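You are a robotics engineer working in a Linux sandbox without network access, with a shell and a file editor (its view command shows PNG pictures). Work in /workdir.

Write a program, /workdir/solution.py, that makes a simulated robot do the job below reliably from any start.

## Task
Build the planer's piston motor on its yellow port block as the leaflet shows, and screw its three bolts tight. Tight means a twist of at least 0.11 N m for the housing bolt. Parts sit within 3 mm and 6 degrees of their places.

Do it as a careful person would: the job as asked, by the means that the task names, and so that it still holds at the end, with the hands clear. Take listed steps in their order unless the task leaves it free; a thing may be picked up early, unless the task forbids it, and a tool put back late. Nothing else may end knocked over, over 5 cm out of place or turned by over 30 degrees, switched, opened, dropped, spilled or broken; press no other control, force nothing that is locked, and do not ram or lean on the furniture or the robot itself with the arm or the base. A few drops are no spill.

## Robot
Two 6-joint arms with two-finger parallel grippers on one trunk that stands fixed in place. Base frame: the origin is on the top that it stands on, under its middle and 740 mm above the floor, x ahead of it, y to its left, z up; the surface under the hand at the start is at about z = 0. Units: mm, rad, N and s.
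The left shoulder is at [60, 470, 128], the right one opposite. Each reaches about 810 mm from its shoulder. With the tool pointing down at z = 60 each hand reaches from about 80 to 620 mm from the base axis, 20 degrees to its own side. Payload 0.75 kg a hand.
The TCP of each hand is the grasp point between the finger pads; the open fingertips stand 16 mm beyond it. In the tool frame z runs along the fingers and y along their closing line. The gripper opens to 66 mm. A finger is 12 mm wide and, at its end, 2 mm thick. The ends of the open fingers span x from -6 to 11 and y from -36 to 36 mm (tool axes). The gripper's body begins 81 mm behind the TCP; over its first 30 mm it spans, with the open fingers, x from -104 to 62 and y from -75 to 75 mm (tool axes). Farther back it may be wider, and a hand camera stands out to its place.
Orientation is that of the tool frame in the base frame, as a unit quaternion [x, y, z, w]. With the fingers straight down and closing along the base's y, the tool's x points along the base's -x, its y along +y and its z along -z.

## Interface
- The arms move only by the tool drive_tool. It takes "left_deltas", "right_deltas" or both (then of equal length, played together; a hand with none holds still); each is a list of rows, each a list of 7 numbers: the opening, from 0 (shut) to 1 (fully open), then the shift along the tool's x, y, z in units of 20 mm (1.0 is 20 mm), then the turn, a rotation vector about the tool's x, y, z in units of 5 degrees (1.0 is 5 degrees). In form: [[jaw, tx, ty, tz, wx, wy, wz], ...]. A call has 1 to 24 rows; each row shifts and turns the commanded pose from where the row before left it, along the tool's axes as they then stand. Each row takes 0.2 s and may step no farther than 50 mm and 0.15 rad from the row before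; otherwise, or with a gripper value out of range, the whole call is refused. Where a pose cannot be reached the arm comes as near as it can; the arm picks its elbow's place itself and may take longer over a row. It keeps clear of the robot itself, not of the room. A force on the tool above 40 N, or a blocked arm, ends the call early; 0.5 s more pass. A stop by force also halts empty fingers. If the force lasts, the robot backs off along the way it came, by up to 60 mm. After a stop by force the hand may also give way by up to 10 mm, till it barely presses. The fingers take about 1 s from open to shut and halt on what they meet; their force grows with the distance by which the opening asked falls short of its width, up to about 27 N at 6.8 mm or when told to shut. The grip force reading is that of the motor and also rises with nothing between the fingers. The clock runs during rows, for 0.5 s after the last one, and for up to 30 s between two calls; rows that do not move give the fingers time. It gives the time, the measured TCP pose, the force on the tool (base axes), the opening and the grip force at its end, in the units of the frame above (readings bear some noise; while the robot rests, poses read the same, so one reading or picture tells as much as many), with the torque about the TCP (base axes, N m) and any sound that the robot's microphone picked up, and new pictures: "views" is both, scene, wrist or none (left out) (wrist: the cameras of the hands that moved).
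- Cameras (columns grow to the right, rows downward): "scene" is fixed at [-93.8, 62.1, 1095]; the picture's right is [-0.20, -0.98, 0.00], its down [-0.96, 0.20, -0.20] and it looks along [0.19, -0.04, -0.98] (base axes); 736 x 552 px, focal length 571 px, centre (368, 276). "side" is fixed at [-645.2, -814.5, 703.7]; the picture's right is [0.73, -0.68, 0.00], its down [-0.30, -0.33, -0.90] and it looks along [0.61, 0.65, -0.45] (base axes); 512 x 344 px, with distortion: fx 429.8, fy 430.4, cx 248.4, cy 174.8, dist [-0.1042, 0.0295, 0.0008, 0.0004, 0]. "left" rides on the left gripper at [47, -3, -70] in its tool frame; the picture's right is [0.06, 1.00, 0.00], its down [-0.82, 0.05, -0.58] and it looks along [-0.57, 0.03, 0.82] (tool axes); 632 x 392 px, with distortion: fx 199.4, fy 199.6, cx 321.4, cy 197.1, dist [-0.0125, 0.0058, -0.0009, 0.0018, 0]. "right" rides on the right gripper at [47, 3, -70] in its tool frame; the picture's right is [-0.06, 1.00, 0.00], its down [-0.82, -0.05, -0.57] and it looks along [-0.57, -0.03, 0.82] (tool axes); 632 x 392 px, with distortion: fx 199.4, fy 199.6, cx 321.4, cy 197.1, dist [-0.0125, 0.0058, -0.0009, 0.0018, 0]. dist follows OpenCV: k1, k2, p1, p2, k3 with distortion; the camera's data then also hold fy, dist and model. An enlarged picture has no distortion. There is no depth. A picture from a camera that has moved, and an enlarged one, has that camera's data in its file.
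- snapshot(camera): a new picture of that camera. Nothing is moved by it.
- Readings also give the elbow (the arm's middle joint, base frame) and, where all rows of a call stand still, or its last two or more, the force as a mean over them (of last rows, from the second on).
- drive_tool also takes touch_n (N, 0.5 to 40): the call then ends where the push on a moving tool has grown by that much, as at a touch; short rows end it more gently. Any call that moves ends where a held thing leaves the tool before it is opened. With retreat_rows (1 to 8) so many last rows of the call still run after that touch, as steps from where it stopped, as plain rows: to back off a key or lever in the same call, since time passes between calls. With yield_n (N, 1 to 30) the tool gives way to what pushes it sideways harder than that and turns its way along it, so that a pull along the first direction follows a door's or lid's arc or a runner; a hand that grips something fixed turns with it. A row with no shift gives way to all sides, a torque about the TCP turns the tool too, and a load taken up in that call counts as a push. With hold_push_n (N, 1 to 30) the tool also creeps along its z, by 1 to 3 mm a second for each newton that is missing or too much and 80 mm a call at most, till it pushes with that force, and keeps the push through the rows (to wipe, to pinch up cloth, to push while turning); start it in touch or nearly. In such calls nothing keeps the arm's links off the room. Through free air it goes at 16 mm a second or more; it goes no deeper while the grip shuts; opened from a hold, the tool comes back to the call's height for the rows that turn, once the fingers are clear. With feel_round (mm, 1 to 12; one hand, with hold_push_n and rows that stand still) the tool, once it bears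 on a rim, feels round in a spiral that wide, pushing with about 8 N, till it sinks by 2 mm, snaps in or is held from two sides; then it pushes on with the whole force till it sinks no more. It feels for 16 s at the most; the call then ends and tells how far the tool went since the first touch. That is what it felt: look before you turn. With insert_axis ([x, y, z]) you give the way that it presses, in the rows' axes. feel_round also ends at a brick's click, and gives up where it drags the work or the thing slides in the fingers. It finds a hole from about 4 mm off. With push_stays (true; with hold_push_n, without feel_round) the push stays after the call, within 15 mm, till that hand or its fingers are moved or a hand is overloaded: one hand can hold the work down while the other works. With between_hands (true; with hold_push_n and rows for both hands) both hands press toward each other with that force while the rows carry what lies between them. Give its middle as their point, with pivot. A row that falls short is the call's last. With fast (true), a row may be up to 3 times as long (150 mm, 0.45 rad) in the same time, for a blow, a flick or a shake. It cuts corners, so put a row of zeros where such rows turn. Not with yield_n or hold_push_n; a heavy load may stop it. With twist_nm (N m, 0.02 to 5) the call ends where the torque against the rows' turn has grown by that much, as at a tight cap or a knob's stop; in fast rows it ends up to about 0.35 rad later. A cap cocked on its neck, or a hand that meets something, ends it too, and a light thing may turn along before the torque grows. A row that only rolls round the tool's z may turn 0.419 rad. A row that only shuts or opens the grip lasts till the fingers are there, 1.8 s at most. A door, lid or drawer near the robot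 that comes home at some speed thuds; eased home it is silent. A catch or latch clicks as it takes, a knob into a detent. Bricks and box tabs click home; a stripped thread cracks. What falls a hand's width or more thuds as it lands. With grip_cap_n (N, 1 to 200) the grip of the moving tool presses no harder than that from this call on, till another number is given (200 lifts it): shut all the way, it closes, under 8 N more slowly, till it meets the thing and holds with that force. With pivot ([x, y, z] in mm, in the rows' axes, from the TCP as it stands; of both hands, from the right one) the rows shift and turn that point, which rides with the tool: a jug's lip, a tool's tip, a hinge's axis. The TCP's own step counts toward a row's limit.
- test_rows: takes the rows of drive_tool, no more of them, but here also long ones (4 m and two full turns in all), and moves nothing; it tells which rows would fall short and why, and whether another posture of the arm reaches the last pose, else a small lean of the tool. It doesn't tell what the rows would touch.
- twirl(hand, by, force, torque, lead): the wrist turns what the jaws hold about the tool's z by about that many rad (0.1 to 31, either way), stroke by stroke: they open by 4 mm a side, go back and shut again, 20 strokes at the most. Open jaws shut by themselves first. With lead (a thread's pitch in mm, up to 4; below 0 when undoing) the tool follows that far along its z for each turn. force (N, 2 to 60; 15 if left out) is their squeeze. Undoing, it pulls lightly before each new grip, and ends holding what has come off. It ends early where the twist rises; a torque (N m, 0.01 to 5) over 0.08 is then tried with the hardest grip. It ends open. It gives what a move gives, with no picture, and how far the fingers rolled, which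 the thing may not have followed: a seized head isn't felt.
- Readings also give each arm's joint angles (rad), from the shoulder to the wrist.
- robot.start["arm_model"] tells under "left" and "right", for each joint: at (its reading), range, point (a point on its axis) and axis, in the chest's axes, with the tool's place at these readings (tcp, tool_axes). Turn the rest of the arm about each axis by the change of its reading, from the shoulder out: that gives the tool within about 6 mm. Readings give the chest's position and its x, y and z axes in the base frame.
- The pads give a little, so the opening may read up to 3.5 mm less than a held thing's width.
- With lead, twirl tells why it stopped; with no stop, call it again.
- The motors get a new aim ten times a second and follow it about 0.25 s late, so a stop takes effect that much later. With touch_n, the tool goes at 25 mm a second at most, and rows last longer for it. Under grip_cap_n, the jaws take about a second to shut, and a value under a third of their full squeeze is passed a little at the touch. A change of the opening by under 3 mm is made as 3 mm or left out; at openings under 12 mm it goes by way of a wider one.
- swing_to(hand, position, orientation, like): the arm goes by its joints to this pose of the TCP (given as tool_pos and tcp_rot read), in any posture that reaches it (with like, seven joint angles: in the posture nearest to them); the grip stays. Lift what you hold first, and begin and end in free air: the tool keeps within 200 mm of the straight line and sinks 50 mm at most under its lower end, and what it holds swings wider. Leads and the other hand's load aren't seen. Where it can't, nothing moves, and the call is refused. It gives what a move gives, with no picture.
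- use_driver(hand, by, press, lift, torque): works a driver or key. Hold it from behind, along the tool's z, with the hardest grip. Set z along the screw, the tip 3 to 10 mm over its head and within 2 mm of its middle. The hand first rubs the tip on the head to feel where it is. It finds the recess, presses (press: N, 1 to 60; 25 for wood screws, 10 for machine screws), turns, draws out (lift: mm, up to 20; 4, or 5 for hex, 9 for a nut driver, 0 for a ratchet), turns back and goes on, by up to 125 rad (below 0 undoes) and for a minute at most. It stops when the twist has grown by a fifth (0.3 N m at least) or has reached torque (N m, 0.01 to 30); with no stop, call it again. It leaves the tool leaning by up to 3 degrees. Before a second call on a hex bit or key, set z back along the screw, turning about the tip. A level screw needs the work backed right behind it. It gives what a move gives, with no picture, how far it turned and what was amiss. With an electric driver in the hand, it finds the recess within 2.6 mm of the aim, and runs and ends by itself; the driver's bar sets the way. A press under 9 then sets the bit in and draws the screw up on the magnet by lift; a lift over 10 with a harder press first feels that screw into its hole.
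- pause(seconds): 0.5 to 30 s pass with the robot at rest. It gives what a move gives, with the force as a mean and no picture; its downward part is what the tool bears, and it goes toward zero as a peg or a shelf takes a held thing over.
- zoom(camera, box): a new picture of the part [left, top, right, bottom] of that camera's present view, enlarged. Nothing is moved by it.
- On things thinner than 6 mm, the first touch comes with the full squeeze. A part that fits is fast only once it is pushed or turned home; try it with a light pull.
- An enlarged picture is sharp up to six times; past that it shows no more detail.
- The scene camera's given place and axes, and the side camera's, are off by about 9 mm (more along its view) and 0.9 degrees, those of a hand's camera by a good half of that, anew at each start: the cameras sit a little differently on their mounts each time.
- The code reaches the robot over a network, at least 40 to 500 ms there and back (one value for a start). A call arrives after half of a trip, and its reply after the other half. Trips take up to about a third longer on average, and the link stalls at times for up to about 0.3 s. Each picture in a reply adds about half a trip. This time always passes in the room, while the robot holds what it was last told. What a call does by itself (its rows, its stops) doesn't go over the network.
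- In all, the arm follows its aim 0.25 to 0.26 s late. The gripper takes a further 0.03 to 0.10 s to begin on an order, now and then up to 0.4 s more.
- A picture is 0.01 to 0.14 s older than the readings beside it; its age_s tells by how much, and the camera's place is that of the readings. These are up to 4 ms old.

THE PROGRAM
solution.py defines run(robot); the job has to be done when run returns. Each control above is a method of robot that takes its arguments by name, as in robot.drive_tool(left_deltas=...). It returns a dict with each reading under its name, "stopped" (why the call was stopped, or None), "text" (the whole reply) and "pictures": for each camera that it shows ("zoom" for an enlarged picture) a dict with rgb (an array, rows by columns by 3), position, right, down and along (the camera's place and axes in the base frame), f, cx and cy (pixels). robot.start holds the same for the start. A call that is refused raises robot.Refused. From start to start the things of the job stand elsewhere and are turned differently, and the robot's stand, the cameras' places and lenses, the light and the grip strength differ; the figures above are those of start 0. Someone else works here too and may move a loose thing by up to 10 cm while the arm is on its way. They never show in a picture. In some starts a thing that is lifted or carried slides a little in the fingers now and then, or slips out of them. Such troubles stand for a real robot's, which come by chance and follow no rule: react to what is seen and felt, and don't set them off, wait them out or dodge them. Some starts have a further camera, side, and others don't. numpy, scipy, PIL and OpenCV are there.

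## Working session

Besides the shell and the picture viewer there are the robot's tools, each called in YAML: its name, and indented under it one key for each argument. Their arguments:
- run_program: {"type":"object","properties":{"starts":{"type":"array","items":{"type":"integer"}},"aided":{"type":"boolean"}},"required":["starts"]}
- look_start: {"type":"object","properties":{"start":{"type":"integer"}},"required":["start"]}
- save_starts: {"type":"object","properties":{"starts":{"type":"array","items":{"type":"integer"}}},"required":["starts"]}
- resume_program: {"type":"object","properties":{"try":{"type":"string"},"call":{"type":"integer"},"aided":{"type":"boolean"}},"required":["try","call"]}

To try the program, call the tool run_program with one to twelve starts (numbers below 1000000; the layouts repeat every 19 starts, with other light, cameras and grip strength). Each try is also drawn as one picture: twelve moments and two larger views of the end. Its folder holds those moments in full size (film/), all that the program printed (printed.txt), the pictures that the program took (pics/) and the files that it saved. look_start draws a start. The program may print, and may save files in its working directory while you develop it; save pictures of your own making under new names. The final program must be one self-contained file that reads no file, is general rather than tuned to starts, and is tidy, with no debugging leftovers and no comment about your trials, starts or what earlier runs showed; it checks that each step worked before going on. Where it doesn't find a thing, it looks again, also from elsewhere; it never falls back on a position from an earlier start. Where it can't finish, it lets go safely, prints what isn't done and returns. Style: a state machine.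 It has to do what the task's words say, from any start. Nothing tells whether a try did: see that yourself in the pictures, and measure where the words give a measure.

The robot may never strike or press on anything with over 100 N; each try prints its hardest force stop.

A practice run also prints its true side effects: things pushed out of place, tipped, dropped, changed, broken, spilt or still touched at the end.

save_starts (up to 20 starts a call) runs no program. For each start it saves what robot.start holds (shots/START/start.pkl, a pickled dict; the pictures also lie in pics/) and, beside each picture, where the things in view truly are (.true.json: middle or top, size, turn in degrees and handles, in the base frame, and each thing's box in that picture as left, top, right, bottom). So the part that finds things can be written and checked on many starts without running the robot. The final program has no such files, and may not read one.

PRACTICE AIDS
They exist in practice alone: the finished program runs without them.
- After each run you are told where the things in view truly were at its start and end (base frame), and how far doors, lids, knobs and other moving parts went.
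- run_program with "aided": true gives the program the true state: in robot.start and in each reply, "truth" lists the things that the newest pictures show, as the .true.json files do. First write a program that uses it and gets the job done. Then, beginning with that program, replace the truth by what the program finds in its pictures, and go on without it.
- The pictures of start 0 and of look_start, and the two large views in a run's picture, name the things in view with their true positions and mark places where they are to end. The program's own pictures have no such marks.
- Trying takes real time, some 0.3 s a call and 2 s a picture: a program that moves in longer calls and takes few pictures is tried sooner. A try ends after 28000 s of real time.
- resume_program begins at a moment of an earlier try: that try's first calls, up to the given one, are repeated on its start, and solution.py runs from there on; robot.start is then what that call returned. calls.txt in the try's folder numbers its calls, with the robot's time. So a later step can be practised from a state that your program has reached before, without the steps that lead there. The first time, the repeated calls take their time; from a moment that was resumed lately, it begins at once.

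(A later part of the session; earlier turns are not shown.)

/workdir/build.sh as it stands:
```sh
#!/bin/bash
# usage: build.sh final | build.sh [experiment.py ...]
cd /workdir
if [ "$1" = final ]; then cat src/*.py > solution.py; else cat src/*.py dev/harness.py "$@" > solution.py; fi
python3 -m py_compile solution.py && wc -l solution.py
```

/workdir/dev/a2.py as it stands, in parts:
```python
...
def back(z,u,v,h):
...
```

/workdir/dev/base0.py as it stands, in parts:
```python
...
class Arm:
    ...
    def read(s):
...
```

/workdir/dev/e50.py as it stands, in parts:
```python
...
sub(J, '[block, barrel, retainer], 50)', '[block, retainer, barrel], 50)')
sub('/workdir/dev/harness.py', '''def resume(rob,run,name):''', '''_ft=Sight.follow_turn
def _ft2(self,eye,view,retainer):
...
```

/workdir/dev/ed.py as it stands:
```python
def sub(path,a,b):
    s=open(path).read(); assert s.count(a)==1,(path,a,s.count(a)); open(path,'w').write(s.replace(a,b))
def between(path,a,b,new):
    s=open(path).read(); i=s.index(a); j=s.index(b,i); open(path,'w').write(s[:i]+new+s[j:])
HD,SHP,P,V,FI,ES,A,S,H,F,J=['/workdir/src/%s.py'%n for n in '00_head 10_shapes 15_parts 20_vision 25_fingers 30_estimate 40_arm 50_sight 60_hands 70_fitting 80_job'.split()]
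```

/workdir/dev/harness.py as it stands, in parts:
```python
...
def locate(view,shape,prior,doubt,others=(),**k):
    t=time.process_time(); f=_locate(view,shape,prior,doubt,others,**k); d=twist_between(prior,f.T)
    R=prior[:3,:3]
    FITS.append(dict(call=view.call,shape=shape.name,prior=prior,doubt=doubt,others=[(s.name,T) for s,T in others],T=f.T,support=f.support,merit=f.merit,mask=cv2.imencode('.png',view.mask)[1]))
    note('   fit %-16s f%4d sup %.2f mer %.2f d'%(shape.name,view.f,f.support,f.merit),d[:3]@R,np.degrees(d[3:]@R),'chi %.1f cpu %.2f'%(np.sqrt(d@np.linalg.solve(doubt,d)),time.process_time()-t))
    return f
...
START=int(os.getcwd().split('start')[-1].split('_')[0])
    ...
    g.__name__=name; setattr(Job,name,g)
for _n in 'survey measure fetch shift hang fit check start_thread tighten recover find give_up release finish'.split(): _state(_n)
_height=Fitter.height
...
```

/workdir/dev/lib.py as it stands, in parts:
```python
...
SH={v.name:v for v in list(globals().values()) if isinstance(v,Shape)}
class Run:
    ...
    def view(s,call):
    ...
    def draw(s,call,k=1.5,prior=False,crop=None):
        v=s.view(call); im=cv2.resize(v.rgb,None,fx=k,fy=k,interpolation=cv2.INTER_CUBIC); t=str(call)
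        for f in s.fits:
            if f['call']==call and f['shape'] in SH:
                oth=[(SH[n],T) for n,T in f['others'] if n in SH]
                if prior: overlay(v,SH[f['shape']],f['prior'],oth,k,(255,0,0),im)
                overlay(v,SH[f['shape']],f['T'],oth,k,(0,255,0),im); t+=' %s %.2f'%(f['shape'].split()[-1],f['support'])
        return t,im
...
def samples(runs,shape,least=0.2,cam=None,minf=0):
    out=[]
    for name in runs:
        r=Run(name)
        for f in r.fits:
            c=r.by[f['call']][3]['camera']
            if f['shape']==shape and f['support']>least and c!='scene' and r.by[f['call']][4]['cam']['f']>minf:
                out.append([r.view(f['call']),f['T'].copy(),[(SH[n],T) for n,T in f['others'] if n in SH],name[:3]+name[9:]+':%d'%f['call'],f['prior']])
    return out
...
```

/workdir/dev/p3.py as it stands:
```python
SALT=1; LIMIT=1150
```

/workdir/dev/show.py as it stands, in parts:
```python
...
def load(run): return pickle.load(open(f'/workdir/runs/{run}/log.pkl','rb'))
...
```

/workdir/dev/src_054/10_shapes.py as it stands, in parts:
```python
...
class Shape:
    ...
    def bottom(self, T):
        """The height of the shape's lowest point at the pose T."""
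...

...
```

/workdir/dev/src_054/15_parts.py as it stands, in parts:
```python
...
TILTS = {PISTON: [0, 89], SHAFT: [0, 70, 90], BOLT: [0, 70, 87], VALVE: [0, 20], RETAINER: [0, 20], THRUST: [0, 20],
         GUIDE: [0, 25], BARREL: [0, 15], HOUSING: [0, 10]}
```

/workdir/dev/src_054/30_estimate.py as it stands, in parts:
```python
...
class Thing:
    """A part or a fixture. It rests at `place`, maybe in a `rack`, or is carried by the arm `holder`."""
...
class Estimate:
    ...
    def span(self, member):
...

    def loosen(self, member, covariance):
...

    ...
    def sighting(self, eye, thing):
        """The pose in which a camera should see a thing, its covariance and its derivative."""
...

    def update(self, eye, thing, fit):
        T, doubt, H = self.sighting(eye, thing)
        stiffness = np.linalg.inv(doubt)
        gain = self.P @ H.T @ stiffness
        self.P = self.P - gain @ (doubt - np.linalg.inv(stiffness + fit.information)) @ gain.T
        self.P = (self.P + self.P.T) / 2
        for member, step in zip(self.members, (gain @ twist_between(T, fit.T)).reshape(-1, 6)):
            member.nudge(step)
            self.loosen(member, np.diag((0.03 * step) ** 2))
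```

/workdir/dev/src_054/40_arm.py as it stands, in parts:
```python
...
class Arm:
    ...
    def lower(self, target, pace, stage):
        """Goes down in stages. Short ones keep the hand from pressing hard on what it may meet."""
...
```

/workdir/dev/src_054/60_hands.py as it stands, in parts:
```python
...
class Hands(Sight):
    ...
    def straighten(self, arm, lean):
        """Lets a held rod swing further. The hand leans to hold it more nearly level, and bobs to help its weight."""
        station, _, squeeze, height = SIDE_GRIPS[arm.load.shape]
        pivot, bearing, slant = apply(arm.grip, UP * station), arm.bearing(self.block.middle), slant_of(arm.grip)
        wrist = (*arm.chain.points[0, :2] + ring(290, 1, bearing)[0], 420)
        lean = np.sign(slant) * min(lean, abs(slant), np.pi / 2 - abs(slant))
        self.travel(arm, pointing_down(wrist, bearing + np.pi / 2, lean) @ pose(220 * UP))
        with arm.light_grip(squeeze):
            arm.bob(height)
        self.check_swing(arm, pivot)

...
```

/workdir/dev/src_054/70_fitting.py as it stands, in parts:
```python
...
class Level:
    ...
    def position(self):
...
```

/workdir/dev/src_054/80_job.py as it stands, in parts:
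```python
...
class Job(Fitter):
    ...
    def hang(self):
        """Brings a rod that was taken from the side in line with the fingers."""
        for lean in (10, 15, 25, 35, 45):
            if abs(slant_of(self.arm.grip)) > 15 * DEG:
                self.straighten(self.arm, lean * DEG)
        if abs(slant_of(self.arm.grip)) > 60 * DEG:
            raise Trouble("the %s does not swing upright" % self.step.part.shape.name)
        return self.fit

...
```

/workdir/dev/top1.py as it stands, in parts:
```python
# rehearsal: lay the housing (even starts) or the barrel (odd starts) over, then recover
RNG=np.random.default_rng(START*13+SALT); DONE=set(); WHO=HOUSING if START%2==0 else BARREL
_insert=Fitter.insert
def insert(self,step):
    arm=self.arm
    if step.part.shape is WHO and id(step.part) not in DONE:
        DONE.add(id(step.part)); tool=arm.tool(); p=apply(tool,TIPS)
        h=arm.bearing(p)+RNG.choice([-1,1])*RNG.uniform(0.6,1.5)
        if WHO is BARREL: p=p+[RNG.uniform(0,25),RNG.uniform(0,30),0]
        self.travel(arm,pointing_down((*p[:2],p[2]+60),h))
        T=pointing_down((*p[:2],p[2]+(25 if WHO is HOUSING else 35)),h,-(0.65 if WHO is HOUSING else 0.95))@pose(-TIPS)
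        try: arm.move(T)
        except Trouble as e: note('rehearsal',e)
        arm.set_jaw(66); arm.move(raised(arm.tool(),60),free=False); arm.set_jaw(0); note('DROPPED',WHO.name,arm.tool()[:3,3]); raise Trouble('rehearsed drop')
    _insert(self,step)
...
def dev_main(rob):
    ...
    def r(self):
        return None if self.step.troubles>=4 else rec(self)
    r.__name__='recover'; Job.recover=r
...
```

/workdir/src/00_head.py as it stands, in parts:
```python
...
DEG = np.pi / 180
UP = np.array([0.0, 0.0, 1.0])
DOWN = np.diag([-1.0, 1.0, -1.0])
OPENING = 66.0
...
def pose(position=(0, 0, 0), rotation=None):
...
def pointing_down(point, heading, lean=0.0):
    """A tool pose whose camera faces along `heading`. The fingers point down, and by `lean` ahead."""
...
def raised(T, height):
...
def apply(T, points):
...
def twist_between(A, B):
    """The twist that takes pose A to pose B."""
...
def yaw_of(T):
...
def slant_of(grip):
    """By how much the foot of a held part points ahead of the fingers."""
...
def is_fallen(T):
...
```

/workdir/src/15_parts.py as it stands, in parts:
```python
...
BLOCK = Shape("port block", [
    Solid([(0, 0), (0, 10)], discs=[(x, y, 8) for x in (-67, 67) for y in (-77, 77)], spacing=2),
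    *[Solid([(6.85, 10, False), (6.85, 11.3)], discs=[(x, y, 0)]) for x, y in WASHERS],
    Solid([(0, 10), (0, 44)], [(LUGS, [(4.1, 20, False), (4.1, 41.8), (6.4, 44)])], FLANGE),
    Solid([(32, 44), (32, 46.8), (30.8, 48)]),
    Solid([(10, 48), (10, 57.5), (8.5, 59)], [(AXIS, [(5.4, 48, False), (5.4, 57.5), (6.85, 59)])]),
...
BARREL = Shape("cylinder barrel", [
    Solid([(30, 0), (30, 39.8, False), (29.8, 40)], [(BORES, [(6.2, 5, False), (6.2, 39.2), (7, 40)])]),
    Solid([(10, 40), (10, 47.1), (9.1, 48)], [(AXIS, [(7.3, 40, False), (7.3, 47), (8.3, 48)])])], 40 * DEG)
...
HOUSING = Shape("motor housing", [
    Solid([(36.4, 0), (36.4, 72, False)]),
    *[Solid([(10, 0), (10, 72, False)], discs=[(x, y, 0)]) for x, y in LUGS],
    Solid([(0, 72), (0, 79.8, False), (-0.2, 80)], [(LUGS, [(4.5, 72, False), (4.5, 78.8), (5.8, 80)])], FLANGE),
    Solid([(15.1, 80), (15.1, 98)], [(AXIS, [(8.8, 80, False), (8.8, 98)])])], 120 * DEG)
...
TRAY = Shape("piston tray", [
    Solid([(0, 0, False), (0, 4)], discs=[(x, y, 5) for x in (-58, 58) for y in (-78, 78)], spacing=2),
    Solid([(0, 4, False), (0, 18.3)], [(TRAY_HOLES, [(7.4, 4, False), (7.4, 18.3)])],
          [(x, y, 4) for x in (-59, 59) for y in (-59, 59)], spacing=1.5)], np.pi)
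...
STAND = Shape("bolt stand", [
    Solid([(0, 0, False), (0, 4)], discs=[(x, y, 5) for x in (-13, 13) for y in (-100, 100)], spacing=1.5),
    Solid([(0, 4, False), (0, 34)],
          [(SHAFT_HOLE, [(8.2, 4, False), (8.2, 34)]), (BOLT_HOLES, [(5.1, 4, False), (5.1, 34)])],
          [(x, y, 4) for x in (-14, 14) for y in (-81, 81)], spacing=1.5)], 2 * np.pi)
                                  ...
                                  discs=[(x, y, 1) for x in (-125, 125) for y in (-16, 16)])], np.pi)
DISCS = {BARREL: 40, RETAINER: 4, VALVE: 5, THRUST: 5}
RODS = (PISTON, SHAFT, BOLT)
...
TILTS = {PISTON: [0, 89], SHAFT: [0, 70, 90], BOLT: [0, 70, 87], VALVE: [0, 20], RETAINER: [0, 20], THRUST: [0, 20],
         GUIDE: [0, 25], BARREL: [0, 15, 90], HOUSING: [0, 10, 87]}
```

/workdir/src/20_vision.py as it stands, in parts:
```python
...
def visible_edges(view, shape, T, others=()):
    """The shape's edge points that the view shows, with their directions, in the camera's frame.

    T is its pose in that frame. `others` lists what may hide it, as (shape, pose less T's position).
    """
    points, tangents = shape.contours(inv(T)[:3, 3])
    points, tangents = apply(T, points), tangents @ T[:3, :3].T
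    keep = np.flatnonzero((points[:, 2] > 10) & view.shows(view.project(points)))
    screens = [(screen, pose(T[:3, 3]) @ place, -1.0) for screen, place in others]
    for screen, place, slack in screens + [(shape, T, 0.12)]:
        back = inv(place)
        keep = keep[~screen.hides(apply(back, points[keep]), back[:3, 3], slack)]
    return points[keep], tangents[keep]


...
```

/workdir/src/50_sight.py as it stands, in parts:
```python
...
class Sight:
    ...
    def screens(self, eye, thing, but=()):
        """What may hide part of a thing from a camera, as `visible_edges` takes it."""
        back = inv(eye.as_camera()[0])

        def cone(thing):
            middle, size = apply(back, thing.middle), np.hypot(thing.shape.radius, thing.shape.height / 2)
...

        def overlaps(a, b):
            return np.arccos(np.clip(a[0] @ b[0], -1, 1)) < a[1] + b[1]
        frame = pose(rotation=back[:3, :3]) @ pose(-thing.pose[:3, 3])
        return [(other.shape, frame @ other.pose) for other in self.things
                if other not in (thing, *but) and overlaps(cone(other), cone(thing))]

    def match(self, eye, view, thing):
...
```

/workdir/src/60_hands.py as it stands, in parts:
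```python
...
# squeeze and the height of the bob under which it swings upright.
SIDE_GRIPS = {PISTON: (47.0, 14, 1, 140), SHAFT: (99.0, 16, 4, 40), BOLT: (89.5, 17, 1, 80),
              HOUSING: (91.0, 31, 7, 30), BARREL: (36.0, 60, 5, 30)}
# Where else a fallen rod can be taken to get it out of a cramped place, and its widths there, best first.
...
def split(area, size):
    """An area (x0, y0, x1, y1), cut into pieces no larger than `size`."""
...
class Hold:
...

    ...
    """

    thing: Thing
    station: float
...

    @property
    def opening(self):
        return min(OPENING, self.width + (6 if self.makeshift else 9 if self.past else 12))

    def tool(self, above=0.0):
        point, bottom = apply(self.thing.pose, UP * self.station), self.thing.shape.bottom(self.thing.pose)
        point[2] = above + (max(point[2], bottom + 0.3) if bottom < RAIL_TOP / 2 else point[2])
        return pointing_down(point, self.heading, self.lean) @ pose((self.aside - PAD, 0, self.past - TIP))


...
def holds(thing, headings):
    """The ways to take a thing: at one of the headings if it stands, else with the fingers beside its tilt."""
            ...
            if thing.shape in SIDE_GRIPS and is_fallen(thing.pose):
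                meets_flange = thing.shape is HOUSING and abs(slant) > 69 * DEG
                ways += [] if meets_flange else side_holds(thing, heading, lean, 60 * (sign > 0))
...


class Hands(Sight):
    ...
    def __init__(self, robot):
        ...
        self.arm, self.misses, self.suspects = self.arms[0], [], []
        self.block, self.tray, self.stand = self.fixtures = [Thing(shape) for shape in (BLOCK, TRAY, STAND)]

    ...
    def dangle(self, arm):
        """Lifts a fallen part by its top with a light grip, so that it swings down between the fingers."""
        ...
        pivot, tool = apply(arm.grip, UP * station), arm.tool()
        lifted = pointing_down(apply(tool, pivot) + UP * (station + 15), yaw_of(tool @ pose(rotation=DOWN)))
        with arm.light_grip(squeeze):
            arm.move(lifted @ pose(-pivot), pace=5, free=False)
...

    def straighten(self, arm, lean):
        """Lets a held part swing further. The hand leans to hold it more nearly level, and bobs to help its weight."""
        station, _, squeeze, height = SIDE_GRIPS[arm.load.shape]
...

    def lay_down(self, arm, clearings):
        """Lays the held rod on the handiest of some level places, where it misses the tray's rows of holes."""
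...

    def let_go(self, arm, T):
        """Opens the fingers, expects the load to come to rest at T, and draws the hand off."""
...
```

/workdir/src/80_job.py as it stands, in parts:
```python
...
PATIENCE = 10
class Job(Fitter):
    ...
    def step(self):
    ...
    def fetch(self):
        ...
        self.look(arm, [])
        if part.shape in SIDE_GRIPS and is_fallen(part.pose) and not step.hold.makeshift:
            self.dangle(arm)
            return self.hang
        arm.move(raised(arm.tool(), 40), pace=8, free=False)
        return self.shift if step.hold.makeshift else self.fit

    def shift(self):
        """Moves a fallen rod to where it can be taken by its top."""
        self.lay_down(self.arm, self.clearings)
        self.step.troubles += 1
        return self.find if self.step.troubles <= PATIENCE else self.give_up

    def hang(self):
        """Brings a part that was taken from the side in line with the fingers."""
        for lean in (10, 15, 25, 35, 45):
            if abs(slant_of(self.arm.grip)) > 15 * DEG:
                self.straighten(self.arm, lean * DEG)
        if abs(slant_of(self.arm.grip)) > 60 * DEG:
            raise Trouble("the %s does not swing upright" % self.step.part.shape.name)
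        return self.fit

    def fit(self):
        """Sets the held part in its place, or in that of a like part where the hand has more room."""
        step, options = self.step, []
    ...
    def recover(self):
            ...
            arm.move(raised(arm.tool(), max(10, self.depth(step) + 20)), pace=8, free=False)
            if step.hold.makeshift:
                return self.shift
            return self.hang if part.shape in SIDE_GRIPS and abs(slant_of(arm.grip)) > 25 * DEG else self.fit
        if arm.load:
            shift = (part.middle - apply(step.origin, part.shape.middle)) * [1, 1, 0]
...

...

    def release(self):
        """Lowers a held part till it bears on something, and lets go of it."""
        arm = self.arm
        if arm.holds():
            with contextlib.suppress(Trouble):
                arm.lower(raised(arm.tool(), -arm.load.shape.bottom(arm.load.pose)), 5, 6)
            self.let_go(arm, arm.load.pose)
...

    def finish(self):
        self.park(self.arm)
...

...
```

View /workdir/pics/c1.png

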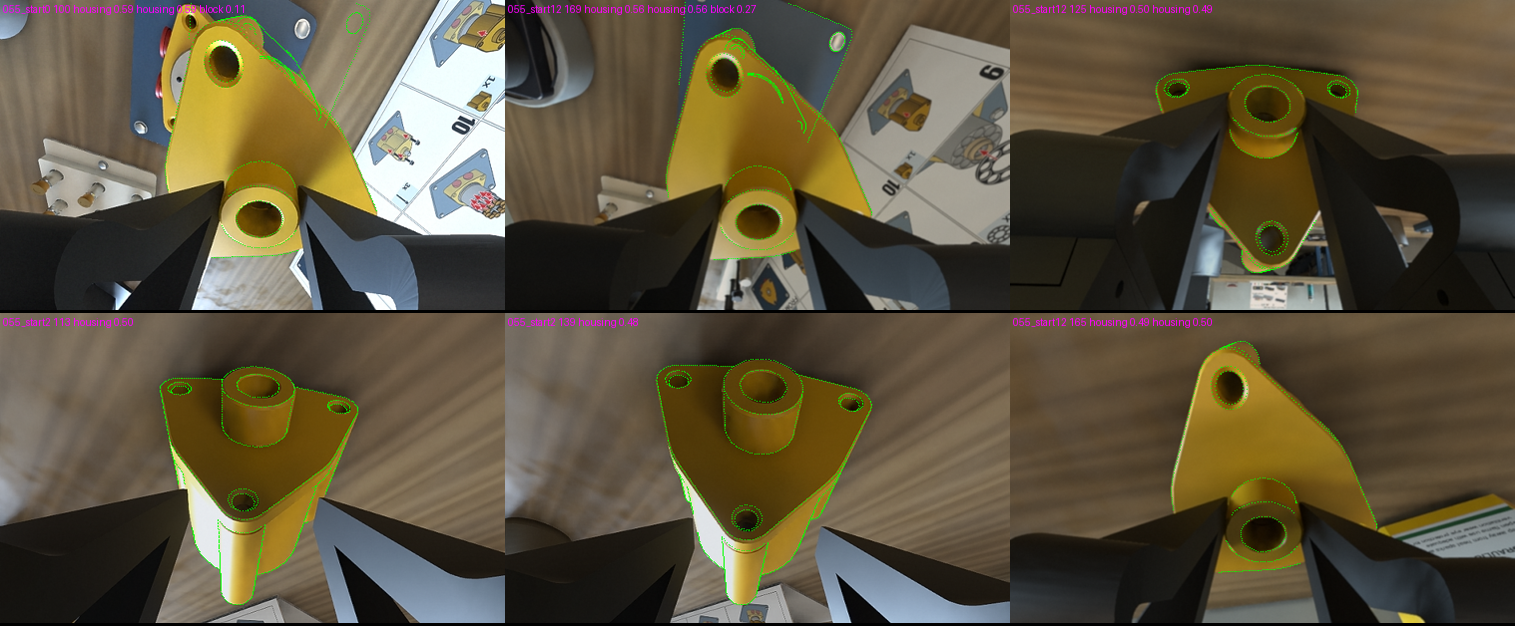

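```bash
cd /workdir; python3 - <<'EOF'
import glob,re,collections
C=collections.defaultdict(list); big=[]
for d in sorted(glob.glob('runs/04[3-7]_start*')+glob.glob('runs/049_start*')+glob.glob('runs/05[4]_start*')):
    try: L=open(d+'/notes.txt').read().split('\n')
    except: continue
    st=''
    for l in L:
        m=re.match(r'\[(\d+)\] STATE (\w+) (.*?) \d+ t',l)
        if m: st=m[2]+':'+m[3].split()[-1]
        m=re.match(r'\[(\d+)\] +fit (.*?) +f *\d+ sup ([\d.]+) mer ([-\d.]+) d \[([^\]]*)\] \[([^\]]*)\] chi ([\d.]+)',l)
        if m and float(m[4])>0.3 and not st.startswith('survey'):
            C[m[2]].append(float(m[7]))
            dd=[float(x) for x in m[5].split()]
            if float(m[7])>5.5 and not st.startswith('hang'): big.append((d[5:],m[1],st,m[2],m[3],m[5],m[6],m[7]))
import numpy as np
for k,v in C.items(): v=np.array(v); print(k,len(v),np.round(np.percentile(v,[50,90,99]),1),(v>4.5).sum(),(v>5.5).sum())
print(len(big))
for b in big[:70]: print(' '.join(' '.join(b).split()))
EOF
```

```text
port block 5936 [0.8 1.6 2.7] 10 2
piston tray 1180 [1.  1.6 2.5] 0 0
bolt stand 1147 [1.1 2.2 3.5] 0 0
housing bolt 4508 [1.4 2.8 5.1] 78 30
motor housing 2315 [1.  2.4 3.8] 5 0
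drive shaft 1066 [0.4 1.3 2.4] 0 0
valve plate 599 [0.3 1.5 2.5] 2 0
cylinder barrel 3043 [0.6 1.4 2.7] 4 1
ball guide 746 [0.6 1.7 2.7] 0 0
piston retainer 2268 [0.9 2.3 5. ] 36 11
piston 5175 [0.5 1.7 3. ] 3 0
retainer with its pistons 300 [0.8 1.3 2.2] 0 0
thrust plate 571 [0.4 1.5 3. ] 3 1
rotor 220 [1.3 2.5 3.9] 0 0
43
044_start1 133 fetch:bolt housing bolt 0.60 4.07 -3.99 -1.5 -2.4 -2.36 2.48 6.6
044_start2 378 find:bolt housing bolt 0.58 0.09 -1.7 14.65 11.65 -1.1 -38.47 5.8
044_start2 378 find:bolt housing bolt 0.56 1.49 -2.88 25.24 -1.54 -1.28 38.31 7.2
044_start4 218 find:bolt housing bolt 0.47 2.52 -7.25 22.31 -6.59 -2.14 2.95 6.3
044_start4 354 find:bolt housing bolt 0.66 -1.43 16.79 -19.71 -2.43 -0.62 19.99 7.3
044_start46 281 fit:piston piston retainer 0.57 0.29 0.02 0.03 -0.11 0.02 2.83 6.2
044_start5 172 find:bolt housing bolt 0.70 -20.38 2.91 3.91 4.24 17.1 -26.46 5.6
044_start5 302 find:bolt housing bolt 0.57 0.09 -11.12 -20.33 0.06 0.91 40.07 6.7
044_start5 322 find:bolt housing bolt 0.45 -0.12 -0.16 -20.67 3.57 -0.78 -22.02 6.0
044_start5 408 find:bolt housing bolt 0.47 6. -23.81 4.24 -11.59 -2.43 119.83 6.2
044_start5 490 find:bolt housing bolt 0.68 -1.34 32.58 5.65 32.38 1.53 -53.18 6.2
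044_start6 77 measure:housing piston retainer 0.58 -14.28 13.41 -3.94 -3.48 -17.22 23.33 5.9
044_start6 113 measure:housing thrust plate 0.67 -12.37 -15.47 -2.91 -4.09 -18.56 4.39 5.8
044_start6 978 find:bolt housing bolt 0.67 -1.4 -0.9 28.42 -0.93 6.19 -9.89 8.2
044_start6 1021 find:bolt housing bolt 0.55 -1.19 1.72 -1.17 0.97 1.89 0.42 5.6
044_start6 1033 fetch:bolt housing bolt 0.54 0.33 -3.69 0.8 -2.03 -0.91 0.88 6.5
044_start6 1059 find:bolt housing bolt 0.60 -4.58 1.19 0.14 0.32 4.1 0.16 7.0
044_start6 1064 fetch:bolt housing bolt 0.53 2.72 10.82 3.68 4.7 1.25 1.52 5.6
045_start0 254 fit:piston piston retainer 0.56 0.85 -0.07 -0.15 -0.13 -0.01 2.13 5.9
045_start0 698 find:bolt housing bolt 0.56 0.75 4.77 30.02 1.85 -0.41 0.32 7.5
045_start1 1040 fetch:bolt housing bolt 0.48 -0.68 1.98 -0.75 -1.77 2.3 -10.39 5.7
045_start10 866 fetch:bolt housing bolt 0.52 3.91 -4.41 -2.5 -2.82 -2.05 4.58 6.4
045_start11 812 fetch:bolt housing bolt 0.66 24.08 16.65 3.73 10.75 -15. -1.6 6.1
045_start11 812 fetch:bolt housing bolt 0.57 -26.72 -11.17 4.38 -7.25 16.7 -1.63 6.4
045_start2 111 check:barrel port block 0.74 -0.36 1.85 -2.23 0.47 -0.16 -0.96 6.1
045_start2 256 fit:piston piston retainer 0.60 -0.39 0.81 0.34 -0.29 -0.09 2.8 6.8
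045_start2 682 find:bolt housing bolt 0.60 -0.09 13.42 17.44 16.69 1.57 -65.48 6.2
045_start2 711 find:bolt housing bolt 0.61 0.82 2.99 30.22 1.59 -0.23 0.1 7.4
045_start3 258 fit:piston piston retainer 0.60 0.19 -0.7 -0.16 -0.11 -0.01 2.54 6.5
045_start3 639 find:bolt housing bolt 0.51 13.68 2.52 -16.79 -3.34 -7.18 37.53 6.0
045_start3 647 find:bolt housing bolt 0.63 4.46 -6.5 1.9 -3.37 -1.91 0.29 6.6
045_start4 759 find:bolt housing bolt 0.59 5.1 -18.48 -0.21 5.04 0.79 -15. 5.6
045_start6 77 measure:plate piston retainer 0.59 -13.67 13.08 -3.99 -3.13 -17.42 23.35 5.8
045_start8 224 fit:piston piston retainer 0.55 0.54 -1.1 0.13 -0.03 0.06 0.72 6.0
045_start8 801 find:bolt housing bolt 0.57 2.63 5.77 30.03 2.32 -1.05 -7.74 7.6
045_start8 805 find:bolt housing bolt 0.53 -1.65 -5.76 -0.31 -2.57 1.33 0.58 6.2
045_start9 680 find:bolt housing bolt 0.45 -2.16 -16.41 -0.91 3.12 -0.22 -1.56 5.6
047_start54 202 check:piston piston retainer 0.52 0.04 -0.34 0.23 -0.07 0.21 -2.26 6.2
047_start55 188 fit:piston piston retainer 0.55 0.91 0.71 -0.34 -0.27 0.15 1.42 6.2
054_start59 104 find:barrel cylinder barrel 0.63 5.41 -19.37 -3.44 -1.28 -13.72 19.4 6.0
054_start59 238 find:retainer piston retainer 0.47 -16.34 -14.02 2.83 2.03 -1.45 18.82 6.1
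054_start61 157 find:retainer piston retainer 0.69 -10.96 19.08 0.08 0.18 0.99 0.04 5.9
054_start67 134 check:barrel port block 0.71 0.01 2.02 -2.13 0.47 -0.23 -0.87 6.1
```

```bash
cd /workdir/dev; cat > e55.py <<'EOF'
from ed import *
sub(P,"BARREL: [0, 15, 90]","BARREL: [0, 15]")
sub(P,"DISCS = {","FIXTURES = (BLOCK, TRAY, STAND)\nDISCS = {")
sub(H,"[Thing(shape) for shape in (BLOCK, TRAY, STAND)]","[Thing(shape) for shape in FIXTURES]")
sub(H,"""BOLT: (89.5, 17, 1, 80),
              HOUSING: (91.0, 31, 7, 30), BARREL: (36.0, 60, 5, 30)}""","""BOLT: (89.5, 17, 1, 80), HOUSING: (92.0, 31, 9, 0)}""")
sub(H,"abs(slant) > 69 * DEG","abs(slant) > 80 * DEG")
sub(H,'''        lifted = pointing_down(apply(tool, pivot) + UP * (station + 15), yaw_of(tool @ pose(rotation=DOWN)))
''','''        place = (*apply(tool, pivot)[:2], arm.load.shape.bottom(arm.load.pose) + station + 22)
        lifted = pointing_down(place, yaw_of(tool @ pose(rotation=DOWN)))
''')
sub(H,'''    def let_go(self, arm, T):''','''    def set_down(self, arm):
        """Lowers the held part till it bears on something, and lets go of it."""
        with contextlib.suppress(Trouble):
            arm.lower(raised(arm.tool(), -arm.load.shape.bottom(arm.load.pose)), 5, 6)
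        self.let_go(arm, arm.load.pose)

    def let_go(self, arm, T):''')
between(J,'''    def release(self):''','''    def finish(self):''','''    def release(self):
        if self.arm.holds():
            self.set_down(self.arm)
        return self.finish

''')
between(J,'''        if part.shape in SIDE_GRIPS and is_fallen(part.pose) and not''','''    def hang(self):''','''        if part.shape in SIDE_GRIPS and is_fallen(part.pose) and not step.hold.makeshift:
            self.dangle(arm)
        else:
            arm.move(raised(arm.tool(), 40), pace=8, free=False)
        return self.carry

    def carry(self):
        """Goes on by the way in which the part is held."""
        hold, shape = self.step.hold, self.step.part.shape
        if hold.makeshift or hold.past and shape is HOUSING:
            return self.shift
        return self.hang if shape in RODS and abs(slant_of(self.arm.grip)) > 25 * DEG else self.fit

    def shift(self):
        """Puts a part that had fallen over down again, so that it can be taken by its top."""
        if self.step.hold.makeshift:
            self.lay_down(self.arm, self.clearings)
        else:
            self.set_down(self.arm)
        self.step.troubles += 1
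        return self.find if self.step.troubles <= PATIENCE else self.give_up

''')
sub(J,'''"""Brings a part that was taken''','''"""Brings a rod that was taken''')
sub(H,'''"""Lets a held part swing further.''','''"""Lets a held rod swing further.''')
sub(J,'''            if step.hold.makeshift:
                return self.shift
            return self.hang if part.shape in SIDE_GRIPS and abs(slant_of(arm.grip)) > 25 * DEG else self.fit
''','''            return self.carry
''')
sub(ES,'''    def update(self, eye, thing, fit):
        T, doubt, H = self.sighting(eye, thing)
''','''    def update(self, eye, thing, fit):
        """Takes a fit in. Where a part is seen far from its place, it is the part that has moved, not the camera."""
        T, doubt, H = self.sighting(eye, thing)
        stray = twist_between(T, fit.T)
        if thing.shape not in FIXTURES and stray @ np.linalg.solve(doubt, stray) > 4.5 ** 2:
            move = stray @ H[:, self.span(thing)]
            self.loosen(thing, np.outer(move, move))
            T, doubt, H = self.sighting(eye, thing)
''')
sub(ES,"(gain @ twist_between(T, fit.T))","(gain @ stray)")
sub(V,'''    T is its pose in that frame. `others` lists what may hide it, as (shape, pose less T's position).
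''','''    T is its pose in that frame. `others` lists what may hide it, as (shape, pose, tied). The pose of
    a tied one is given less T's position.
''')
sub(V,"screens = [(screen, pose(T[:3, 3]) @ place, -1.0) for screen, place in others]","screens = [(screen, pose(tied * T[:3, 3]) @ place, -1.0) for screen, place, tied in others]")
sub(S,'''        frame = pose(rotation=back[:3, :3]) @ pose(-thing.pose[:3, 3])
        return [(other.shape, frame @ other.pose) for other in self.things
                if other not in (thing, *but) and overlaps(cone(other), cone(thing))]
''','''        frame = pose(rotation=back[:3, :3]) @ pose(-thing.pose[:3, 3])
        return [(other.shape, (back if other.holder else frame) @ other.pose, not other.holder)
                for other in self.things if other not in (thing, *but) and overlaps(cone(other), cone(thing))]
''')
sub('harness.py',"others=[(s.name,T) for s,T in others]","others=[(s.name,T,t) for s,T,t in others]")
sub('harness.py',"'survey measure fetch shift hang","'survey measure fetch shift hang")
s=open('lib.py').read()
s=s.replace("oth=[(SH[n],T) for n,T in f['others'] if n in SH]","oth=[(SH[o[0]],o[1],(o[2:] or (True,))[0]) for o in f['others'] if o[0] in SH]")
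s=s.replace("[(SH[n],T) for n,T in f['others'] if n in SH],name","[(SH[o[0]],o[1],(o[2:] or (True,))[0]) for o in f['others'] if o[0] in SH],name")
open('lib.py','w').write(s)
EOF
python3 e55.py; cd ..; awk 'length>120' src/*.py; sed -n '/def fetch/,/def fit/p' src/80_job.py; cd dev; cat > t_scr.py <<'EOF'
from lib import *
# the block behind a held part: tied screens against screens fixed to the camera
for name in sys.argv[1:]:
    r=Run(name); held=None; out=[]
    for f in r.fits:
        names=[o[0] for o in f['others']]
        if f['shape']=='port block' and 'motor housing' in names:
            prev=[g for g in r.fits if g['call']==f['call'] and g['shape']=='motor housing']
            if len(prev)!=2 or r.fits.index(f) < 0: continue
            v=r.view(f['call']); oth=[]
            for n,T in [o[:2] for o in f['others']]:
                if n not in SH: continue
                oth.append((SH[n],pose(f['prior'][:3,3])@T,False) if n=='motor housing' else (SH[n],T,True))
            g=locate(v,BLOCK,f['prior'],f['doubt'],oth); out.append('%d: %.2f>%.2f (%.1f)'%(f['call'],f['merit'],g.merit,np.linalg.norm(g.T[:3,3]-f['T'][:3,3])))
    print(name,' | '.join(out[:14]))
EOF
sed -i 's/ or r.fits.index(f) < 0//' t_scr.py; python3 t_scr.py 055_start12 055_start0 055_start6 045_start5 045_start10 045_start7
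```

```text
    def fetch(self):
        """Takes the next part: a bolt by its flats, a plate on the rail from beside the rail."""
        step, part = self.step, self.step.part
        headings = np.arange(0, 360, 15) * DEG
        if part.shape is BOLT:
            headings = yaw_of(part.pose) + np.arange(30, 360, 60) * DEG
        elif part in self.plates and abs(part.pose[2, 3] - RAIL_TOP) < 6:
            headings = yaw_of(self.rail.pose) + np.array([0, np.pi])
        arm = self.call_arm(part.middle)
        step.hold = self.grasp(arm, part, headings)
        step.origin, step.pickup = part.pose, arm.tool()
        self.look(arm, [])
        if part.shape in SIDE_GRIPS and is_fallen(part.pose) and not step.hold.makeshift:
            self.dangle(arm)
        else:
            arm.move(raised(arm.tool(), 40), pace=8, free=False)
        return self.carry

    def carry(self):
        """Goes on by the way in which the part is held."""
        hold, shape = self.step.hold, self.step.part.shape
        if hold.makeshift or hold.past and shape is HOUSING:
            return self.shift
        return self.hang if shape in RODS and abs(slant_of(self.arm.grip)) > 25 * DEG else self.fit

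    def shift(self):
        """Puts a part that had fallen over down again, so that it can be taken by its top."""
        if self.step.hold.makeshift:
            self.lay_down(self.arm, self.clearings)
        else:
            self.set_down(self.arm)
        self.step.troubles += 1
        return self.find if self.step.troubles <= PATIENCE else self.give_up

    def hang(self):
        """Brings a rod that was taken from the side in line with the fingers."""
        for lean in (10, 15, 25, 35, 45):
            if abs(slant_of(self.arm.grip)) > 15 * DEG:
                self.straighten(self.arm, lean * DEG)
        if abs(slant_of(self.arm.grip)) > 60 * DEG:
            raise Trouble("the %s does not swing upright" % self.step.part.shape.name)
        return self.fit

    def fit(self):
055_start12 169: 0.24>0.63 (0.4) | 172: 0.22>0.68 (1.8)
055_start0 100: 0.09>0.02 (8.9) | 103: 0.09>0.05 (10.4) | 106: 0.08>0.12 (51.4)
055_start6 180: 0.53>0.64 (0.1) | 184: 0.63>0.63 (0.0) | 199: 0.65>0.65 (0.0) | 207: 0.61>0.61 (0.0) | 210: 0.59>0.59 (0.0)
045_start5 
045_start10 704: 0.72>0.72 (0.4) | 711: 0.67>0.66 (0.2) | 715: 0.62>0.61 (0.3) | 721: 0.54>0.53 (0.0) | 725: 0.53>0.54 (0.0)
045_start7 519: 0.64>0.69 (0.0) | 524: 0.69>0.69 (0.0) | 533: 0.69>0.70 (0.0) | 540: 0.63>0.64 (0.0) | 543: 0.66>0.65 (0.0)
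```

```bash
cd /workdir/dev; cat > e56.py <<'EOF'
from ed import *
sub(H,'''    @property
    def opening(self):
        return min(OPENING, self.width + (6 if self.makeshift else 9 if self.past else 12))
''','''    @property
    def sideways(self):
        return self.past != 0

    @property
    def opening(self):
        return min(OPENING, self.width + (6 if self.makeshift else 9 if self.sideways else 12))
''')
sub(J,"if part.shape in SIDE_GRIPS and is_fallen(part.pose) and not step.hold.makeshift:","if step.hold.sideways and not step.hold.makeshift:")
sub(J,'''        if hold.makeshift or hold.past and shape is HOUSING:
            return self.shift
        return self.hang if shape in RODS and abs(slant_of(self.arm.grip)) > 25 * DEG else self.fit
''','''        if hold.makeshift or (hold.sideways and shape is HOUSING):
            return self.shift
        askew = hold.sideways or abs(slant_of(self.arm.grip)) > 25 * DEG
        return self.hang if askew and shape in RODS else self.fit
''')
sub('top1.py',"WHO=HOUSING if START%2==0 else BARREL","WHO=HOUSING")
sub('top1.py',"0.65 if WHO","0.8 if WHO")
sub('top1.py',"troubles>=4","troubles>=6")
EOF
python3 e56.py; cd ..; echo "SALT=2; LIMIT=1000" > dev/p3.py; ./build.sh dev/p3.py dev/top1.py; awk 'length>120' src/*.py
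```

```text
2312 solution.py
```

run_program:
  starts: [0,2,12,3,5,10]

```text
start 0: the program ran to its end; ended at 441 s after 181 calls; force stops 0; side effects: none; picture: runs/056_start0/film.png
truly, at the start (base frame, mm): valve plate middle [75.0, 145.0, 16.0], turned -70.0 degrees; cylinder barrel middle [175.0, 179.0, 24.0], turned -86.0 degrees; ball guide middle [295.0, 129.0, 7.0], turned -108.0 degrees; piston retainer middle [75.0, 235.0, 15.0], turned -90.0 degrees; motor piston middle [59.0, -169.0, 29.0], turned -90.0 degrees; motor piston middle [59.0, -215.0, 29.0], turned -90.0 degrees; motor piston middle [59.0, -261.0, 29.0], turned -90.0 degrees; motor piston middle [105.0, -169.0, 29.0], turned -90.0 degrees; motor piston middle [105.0, -215.0, 29.0], turned -90.0 degrees; motor piston middle [105.0, -261.0, 29.0], turned -90.0 degrees; motor piston middle [151.0, -169.0, 29.0], turned -90.0 degrees; motor piston middle [151.0, -215.0, 29.0], turned -90.0 degrees; motor piston middle [151.0, -261.0, 29.0], turned -90.0 degrees; drive shaft middle [250.0, -166.0, 58.0], turned -90.0 degrees; thrust plate middle [75.0, 325.0, 16.0], turned -90.0 degrees; motor housing middle [210.0, 320.0, 49.0], turned -80.0 degrees
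truly, at the end (base frame, mm): valve plate middle [75.0, 145.0, 16.0], turned -70.0 degrees; cylinder barrel middle [175.0, 179.0, 24.0], turned -86.0 degrees; ball guide middle [295.0, 129.0, 7.0], turned -108.0 degrees; piston retainer middle [75.0, 235.0, 15.0], turned -90.0 degrees; motor piston middle [59.0, -169.0, 29.0], turned -90.0 degrees; motor piston middle [59.0, -215.0, 29.0], turned -90.0 degrees; motor piston middle [59.0, -261.0, 29.0], turned -90.0 degrees; motor piston middle [105.0, -169.0, 29.0], turned -90.0 degrees; motor piston middle [105.0, -215.0, 29.0], turned -90.0 degrees; motor piston middle [105.0, -261.0, 29.0], turned -90.0 degrees; motor piston middle [151.0, -169.0, 29.0], turned -90.0 degrees; motor piston middle [151.0, -215.0, 29.0], turned -90.0 degrees; motor piston middle [151.0, -261.0, 29.0], turned -90.0 degrees; drive shaft middle [250.0, -166.0, 58.0], turned -90.0 degrees; thrust plate middle [75.0, 325.0, 16.0], turned -90.0 degrees; motor housing middle [219.0, 0.0, 93.0], turned -90.0 degrees
Trouble: rehearsed drop
Bolts not tight: 3
calls 181 wall 707 cpu 183

start 2: the program ran to its end; ended at 324 s after 139 calls; force stops 0; side effects: none; picture: runs/056_start2/film.png
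truly, at the start (base frame, mm): valve plate middle [75.0, 145.0, 16.0], turned -70.0 degrees; cylinder barrel middle [161.0, 146.0, 24.0], turned -96.0 degrees; ball guide middle [236.0, 163.0, 7.0], turned -112.0 degrees; piston retainer middle [75.0, 235.0, 15.0], turned -90.0 degrees; motor piston middle [59.0, -169.0, 29.0], turned -90.0 degrees; motor piston middle [59.0, -215.0, 29.0], turned -90.0 degrees; motor piston middle [59.0, -261.0, 29.0], turned -90.0 degrees; motor piston middle [105.0, -169.0, 29.0], turned -90.0 degrees; motor piston middle [105.0, -215.0, 29.0], turned -90.0 degrees; motor piston middle [105.0, -261.0, 29.0], turned -90.0 degrees; motor piston middle [151.0, -169.0, 29.0], turned -90.0 degrees; motor piston middle [151.0, -215.0, 29.0], turned -90.0 degrees; motor piston middle [151.0, -261.0, 29.0], turned -90.0 degrees; drive shaft middle [250.0, -166.0, 58.0], turned -90.0 degrees; thrust plate middle [75.0, 325.0, 16.0], turned -90.0 degrees; motor housing middle [286.0, 265.0, 49.0], turned -102.0 degrees
truly, at the end (base frame, mm): valve plate middle [75.0, 145.0, 16.0], turned -70.0 degrees; cylinder barrel middle [158.0, 144.0, 24.0], turned -94.0 degrees; ball guide middle [236.0, 163.0, 7.0], turned -112.0 degrees; piston retainer middle [75.0, 235.0, 15.0], turned -90.0 degrees; motor piston middle [59.0, -169.0, 29.0], turned -90.0 degrees; motor piston middle [59.0, -215.0, 29.0], turned -90.0 degrees; motor piston middle [59.0, -261.0, 29.0], turned -90.0 degrees; motor piston middle [105.0, -169.0, 29.0], turned -90.0 degrees; motor piston middle [105.0, -215.0, 29.0], turned -90.0 degrees; motor piston middle [105.0, -261.0, 29.0], turned -90.0 degrees; motor piston middle [151.0, -169.0, 29.0], turned -90.0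 degrees; motor piston middle [151.0, -215.0, 29.0], turned -90.0 degrees; motor piston middle [151.0, -261.0, 29.0], turned -90.0 degrees; drive shaft middle [250.0, -166.0, 58.0], turned -90.0 degrees; thrust plate middle [75.0, 325.0, 16.0], turned -90.0 degrees; motor housing middle [206.0, 7.0, 93.0], turned 30.0 degrees
Trouble: rehearsed drop
Bolts not tight: 3
calls 139 wall 668 cpu 198

start 12: the program ran to its end; ended at 554 s after 259 calls; force stops 0; side effects: none; picture: runs/056_start12/film.png
truly, at the start (base frame, mm): valve plate middle [75.0, 145.0, 16.0], turned -70.0 degrees; cylinder barrel middle [162.0, 155.0, 24.0], turned -85.0 degrees; ball guide middle [320.0, 139.0, 7.0], turned -119.0 degrees; piston retainer middle [75.0, 235.0, 15.0], turned -90.0 degrees; motor piston middle [59.0, -169.0, 29.0], turned -90.0 degrees; motor piston middle [59.0, -215.0, 29.0], turned -90.0 degrees; motor piston middle [59.0, -261.0, 29.0], turned -90.0 degrees; motor piston middle [105.0, -169.0, 29.0], turned -90.0 degrees; motor piston middle [105.0, -215.0, 29.0], turned -90.0 degrees; motor piston middle [105.0, -261.0, 29.0], turned -90.0 degrees; motor piston middle [151.0, -169.0, 29.0], turned -90.0 degrees; motor piston middle [151.0, -215.0, 29.0], turned -90.0 degrees; motor piston middle [151.0, -261.0, 29.0], turned -90.0 degrees; drive shaft middle [250.0, -166.0, 58.0], turned -90.0 degrees; thrust plate middle [75.0, 325.0, 16.0], turned -90.0 degrees; motor housing middle [283.0, 315.0, 49.0], turned -48.0 degrees
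truly, at the end (base frame, mm): valve plate middle [75.0, 145.0, 16.0], turned -70.0 degrees; cylinder barrel middle [162.0, 155.0, 24.0], turned -85.0 degrees; ball guide middle [320.0, 139.0, 7.0], turned -119.0 degrees; piston retainer middle [75.0, 235.0, 15.0], turned -90.0 degrees; motor piston middle [59.0, -169.0, 29.0], turned -90.0 degrees; motor piston middle [59.0, -215.0, 29.0], turned -90.0 degrees; motor piston middle [59.0, -261.0, 29.0], turned -90.0 degrees; motor piston middle [105.0, -169.0, 29.0], turned -90.0 degrees; motor piston middle [105.0, -215.0, 29.0], turned -90.0 degrees; motor piston middle [105.0, -261.0, 29.0], turned -90.0 degrees; motor piston middle [151.0, -169.0, 29.0], turned -90.0 degrees; motor piston middle [151.0, -215.0, 29.0], turned -90.0 degrees; motor piston middle [151.0, -261.0, 29.0], turned -90.0 degrees; drive shaft middle [250.0, -166.0, 58.0], turned -90.0 degrees; thrust plate middle [75.0, 325.0, 16.0], turned -90.0 degrees; motor housing middle [206.0, -7.0, 93.0], turned 151.0 degrees
Trouble: rehearsed drop
Trouble: stopped in row 17 (left hand): the held thing left the tool; the commanded pose is now the measured one
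Trouble: stopped in row 19 (left hand): the held thing left the tool; the commanded pose is now the measured one
Bolts not tight: 3
calls 259 wall 807 cpu 219

start 3: the program ran to its end; ended at 413 s after 154 calls; force stops 0; side effects: none; picture: runs/056_start3/film.png
truly, at the start (base frame, mm): valve plate middle [75.0, 145.0, 16.0], turned -70.0 degrees; cylinder barrel middle [174.0, 146.0, 24.0], turned -76.0 degrees; ball guide middle [307.0, 158.0, 7.0], turned -117.0 degrees; piston retainer middle [75.0, 235.0, 15.0], turned -90.0 degrees; motor piston middle [59.0, -169.0, 29.0], turned -90.0 degrees; motor piston middle [59.0, -215.0, 29.0], turned -90.0 degrees; motor piston middle [59.0, -261.0, 29.0], turned -90.0 degrees; motor piston middle [105.0, -169.0, 29.0], turned -90.0 degrees; motor piston middle [105.0, -215.0, 29.0], turned -90.0 degrees; motor piston middle [105.0, -261.0, 29.0], turned -90.0 degrees; motor piston middle [151.0, -169.0, 29.0], turned -90.0 degrees; motor piston middle [151.0, -215.0, 29.0], turned -90.0 degrees; motor piston middle [151.0, -261.0, 29.0], turned -90.0 degrees; drive shaft middle [250.0, -166.0, 58.0], turned -90.0 degrees; thrust plate middle [75.0, 325.0, 16.0], turned -90.0 degrees; motor housing middle [290.0, 276.0, 49.0], turned -80.0 degrees
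truly, at the end (base frame, mm): valve plate middle [75.0, 145.0, 16.0], turned -70.0 degrees; cylinder barrel middle [174.0, 146.0, 24.0], turned -76.0 degrees; ball guide middle [307.0, 158.0, 7.0], turned -117.0 degrees; piston retainer middle [75.0, 235.0, 15.0], turned -90.0 degrees; motor piston middle [59.0, -169.0, 29.0], turned -90.0 degrees; motor piston middle [59.0, -215.0, 29.0], turned -90.0 degrees; motor piston middle [59.0, -261.0, 29.0], turned -90.0 degrees; motor piston middle [105.0, -169.0, 29.0], turned -90.0 degrees; motor piston middle [105.0, -215.0, 29.0], turned -90.0 degrees; motor piston middle [105.0, -261.0, 29.0], turned -90.0 degrees; motor piston middle [151.0, -169.0, 29.0], turned -90.0 degrees; motor piston middle [151.0, -215.0, 29.0], turned -90.0 degrees; motor piston middle [151.0, -261.0, 29.0], turned -90.0 degrees; drive shaft middle [250.0, -166.0, 58.0], turned -90.0 degrees; thrust plate middle [75.0, 325.0, 16.0], turned -90.0 degrees; motor housing middle [206.0, 7.0, 93.0], turned 29.0 degrees
Trouble: rehearsed drop
Bolts not tight: 3
calls 154 wall 687 cpu 184

start 5: the program ran to its end; ended at 262 s after 128 calls; force stops 0; side effects: none; picture: runs/056_start5/film.png
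truly, at the start (base frame, mm): valve plate middle [75.0, 145.0, 16.0], turned -70.0 degrees; cylinder barrel middle [192.0, 155.0, 24.0], turned -79.0 degrees; ball guide middle [280.0, 202.0, 7.0], turned -82.0 degrees; piston retainer middle [75.0, 235.0, 15.0], turned -90.0 degrees; motor piston middle [59.0, -169.0, 29.0], turned -90.0 degrees; motor piston middle [59.0, -215.0, 29.0], turned -90.0 degrees; motor piston middle [59.0, -261.0, 29.0], turned -90.0 degrees; motor piston middle [105.0, -169.0, 29.0], turned -90.0 degrees; motor piston middle [105.0, -215.0, 29.0], turned -90.0 degrees; motor piston middle [105.0, -261.0, 29.0], turned -90.0 degrees; motor piston middle [151.0, -169.0, 29.0], turned -90.0 degrees; motor piston middle [151.0, -215.0, 29.0], turned -90.0 degrees; motor piston middle [151.0, -261.0, 29.0], turned -90.0 degrees; drive shaft middle [250.0, -166.0, 58.0], turned -90.0 degrees; thrust plate middle [75.0, 325.0, 16.0], turned -90.0 degrees; motor housing middle [301.0, 310.0, 49.0], turned -55.0 degrees
truly, at the end (base frame, mm): valve plate middle [75.0, 145.0, 16.0], turned -70.0 degrees; cylinder barrel middle [192.0, 155.0, 24.0], turned -79.0 degrees; ball guide middle [280.0, 202.0, 7.0], turned -82.0 degrees; piston retainer middle [75.0, 235.0, 15.0], turned -90.0 degrees; motor piston middle [59.0, -169.0, 29.0], turned -90.0 degrees; motor piston middle [59.0, -215.0, 29.0], turned -90.0 degrees; motor piston middle [59.0, -261.0, 29.0], turned -90.0 degrees; motor piston middle [105.0, -169.0, 29.0], turned -90.0 degrees; motor piston middle [105.0, -215.0, 29.0], turned -90.0 degrees; motor piston middle [105.0, -261.0, 29.0], turned -90.0 degrees; motor piston middle [151.0, -169.0, 29.0], turned -90.0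 degrees; motor piston middle [151.0, -215.0, 29.0], turned -90.0 degrees; motor piston middle [151.0, -261.0, 29.0], turned -90.0 degrees; drive shaft middle [250.0, -166.0, 58.0], turned -90.0 degrees; thrust plate middle [75.0, 325.0, 16.0], turned -90.0 degrees; motor housing middle [219.0, 0.0, 93.0], turned -90.0 degrees
Trouble: rehearsed drop
Bolts not tight: 3
calls 128 wall 450 cpu 100

start 10: the program ran to its end; ended at 438 s after 204 calls; force stops 0; side effects: none; picture: runs/056_start10/film.png
truly, at the start (base frame, mm): valve plate middle [75.0, 145.0, 16.0], turned -70.0 degrees; cylinder barrel middle [174.0, 145.0, 24.0], turned -101.0 degrees; ball guide middle [255.0, 147.0, 7.0], turned -67.0 degrees; piston retainer middle [75.0, 235.0, 15.0], turned -90.0 degrees; motor piston middle [59.0, -169.0, 29.0], turned -90.0 degrees; motor piston middle [59.0, -215.0, 29.0], turned -90.0 degrees; motor piston middle [59.0, -261.0, 29.0], turned -90.0 degrees; motor piston middle [105.0, -169.0, 29.0], turned -90.0 degrees; motor piston middle [105.0, -215.0, 29.0], turned -90.0 degrees; motor piston middle [105.0, -261.0, 29.0], turned -90.0 degrees; motor piston middle [151.0, -169.0, 29.0], turned -90.0 degrees; motor piston middle [151.0, -215.0, 29.0], turned -90.0 degrees; motor piston middle [151.0, -261.0, 29.0], turned -90.0 degrees; drive shaft middle [250.0, -166.0, 58.0], turned -90.0 degrees; thrust plate middle [75.0, 325.0, 16.0], turned -90.0 degrees; motor housing middle [273.0, 266.0, 49.0], turned -49.0 degrees
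truly, at the end (base frame, mm): valve plate middle [75.0, 145.0, 16.0], turned -70.0 degrees; cylinder barrel middle [174.0, 145.0, 24.0], turned -101.0 degrees; ball guide middle [255.0, 147.0, 7.0], turned -67.0 degrees; piston retainer middle [39.0, 228.0, 10.0], turned -68.0 degrees; motor piston middle [59.0, -169.0, 29.0], turned -90.0 degrees; motor piston middle [59.0, -215.0, 29.0], turned -90.0 degrees; motor piston middle [59.0, -261.0, 29.0], turned -90.0 degrees; motor piston middle [105.0, -169.0, 29.0], turned -90.0 degrees; motor piston middle [105.0, -215.0, 29.0], turned -90.0 degrees; motor piston middle [105.0, -261.0, 29.0], turned -90.0 degrees; motor piston middle [151.0, -169.0, 29.0], turned -90.0 degrees; motor piston middle [151.0, -215.0, 29.0], turned -90.0 degrees; motor piston middle [151.0, -261.0, 29.0], turned -90.0 degrees; drive shaft middle [250.0, -166.0, 58.0], turned -90.0 degrees; thrust plate middle [74.0, 327.0, 16.0], turned -91.0 degrees; motor housing middle [205.0, 7.0, 93.0], turned 31.0 degrees
Trouble: rehearsed drop
Bolts not tight: 3
calls 204 wall 751 cpu 209
```

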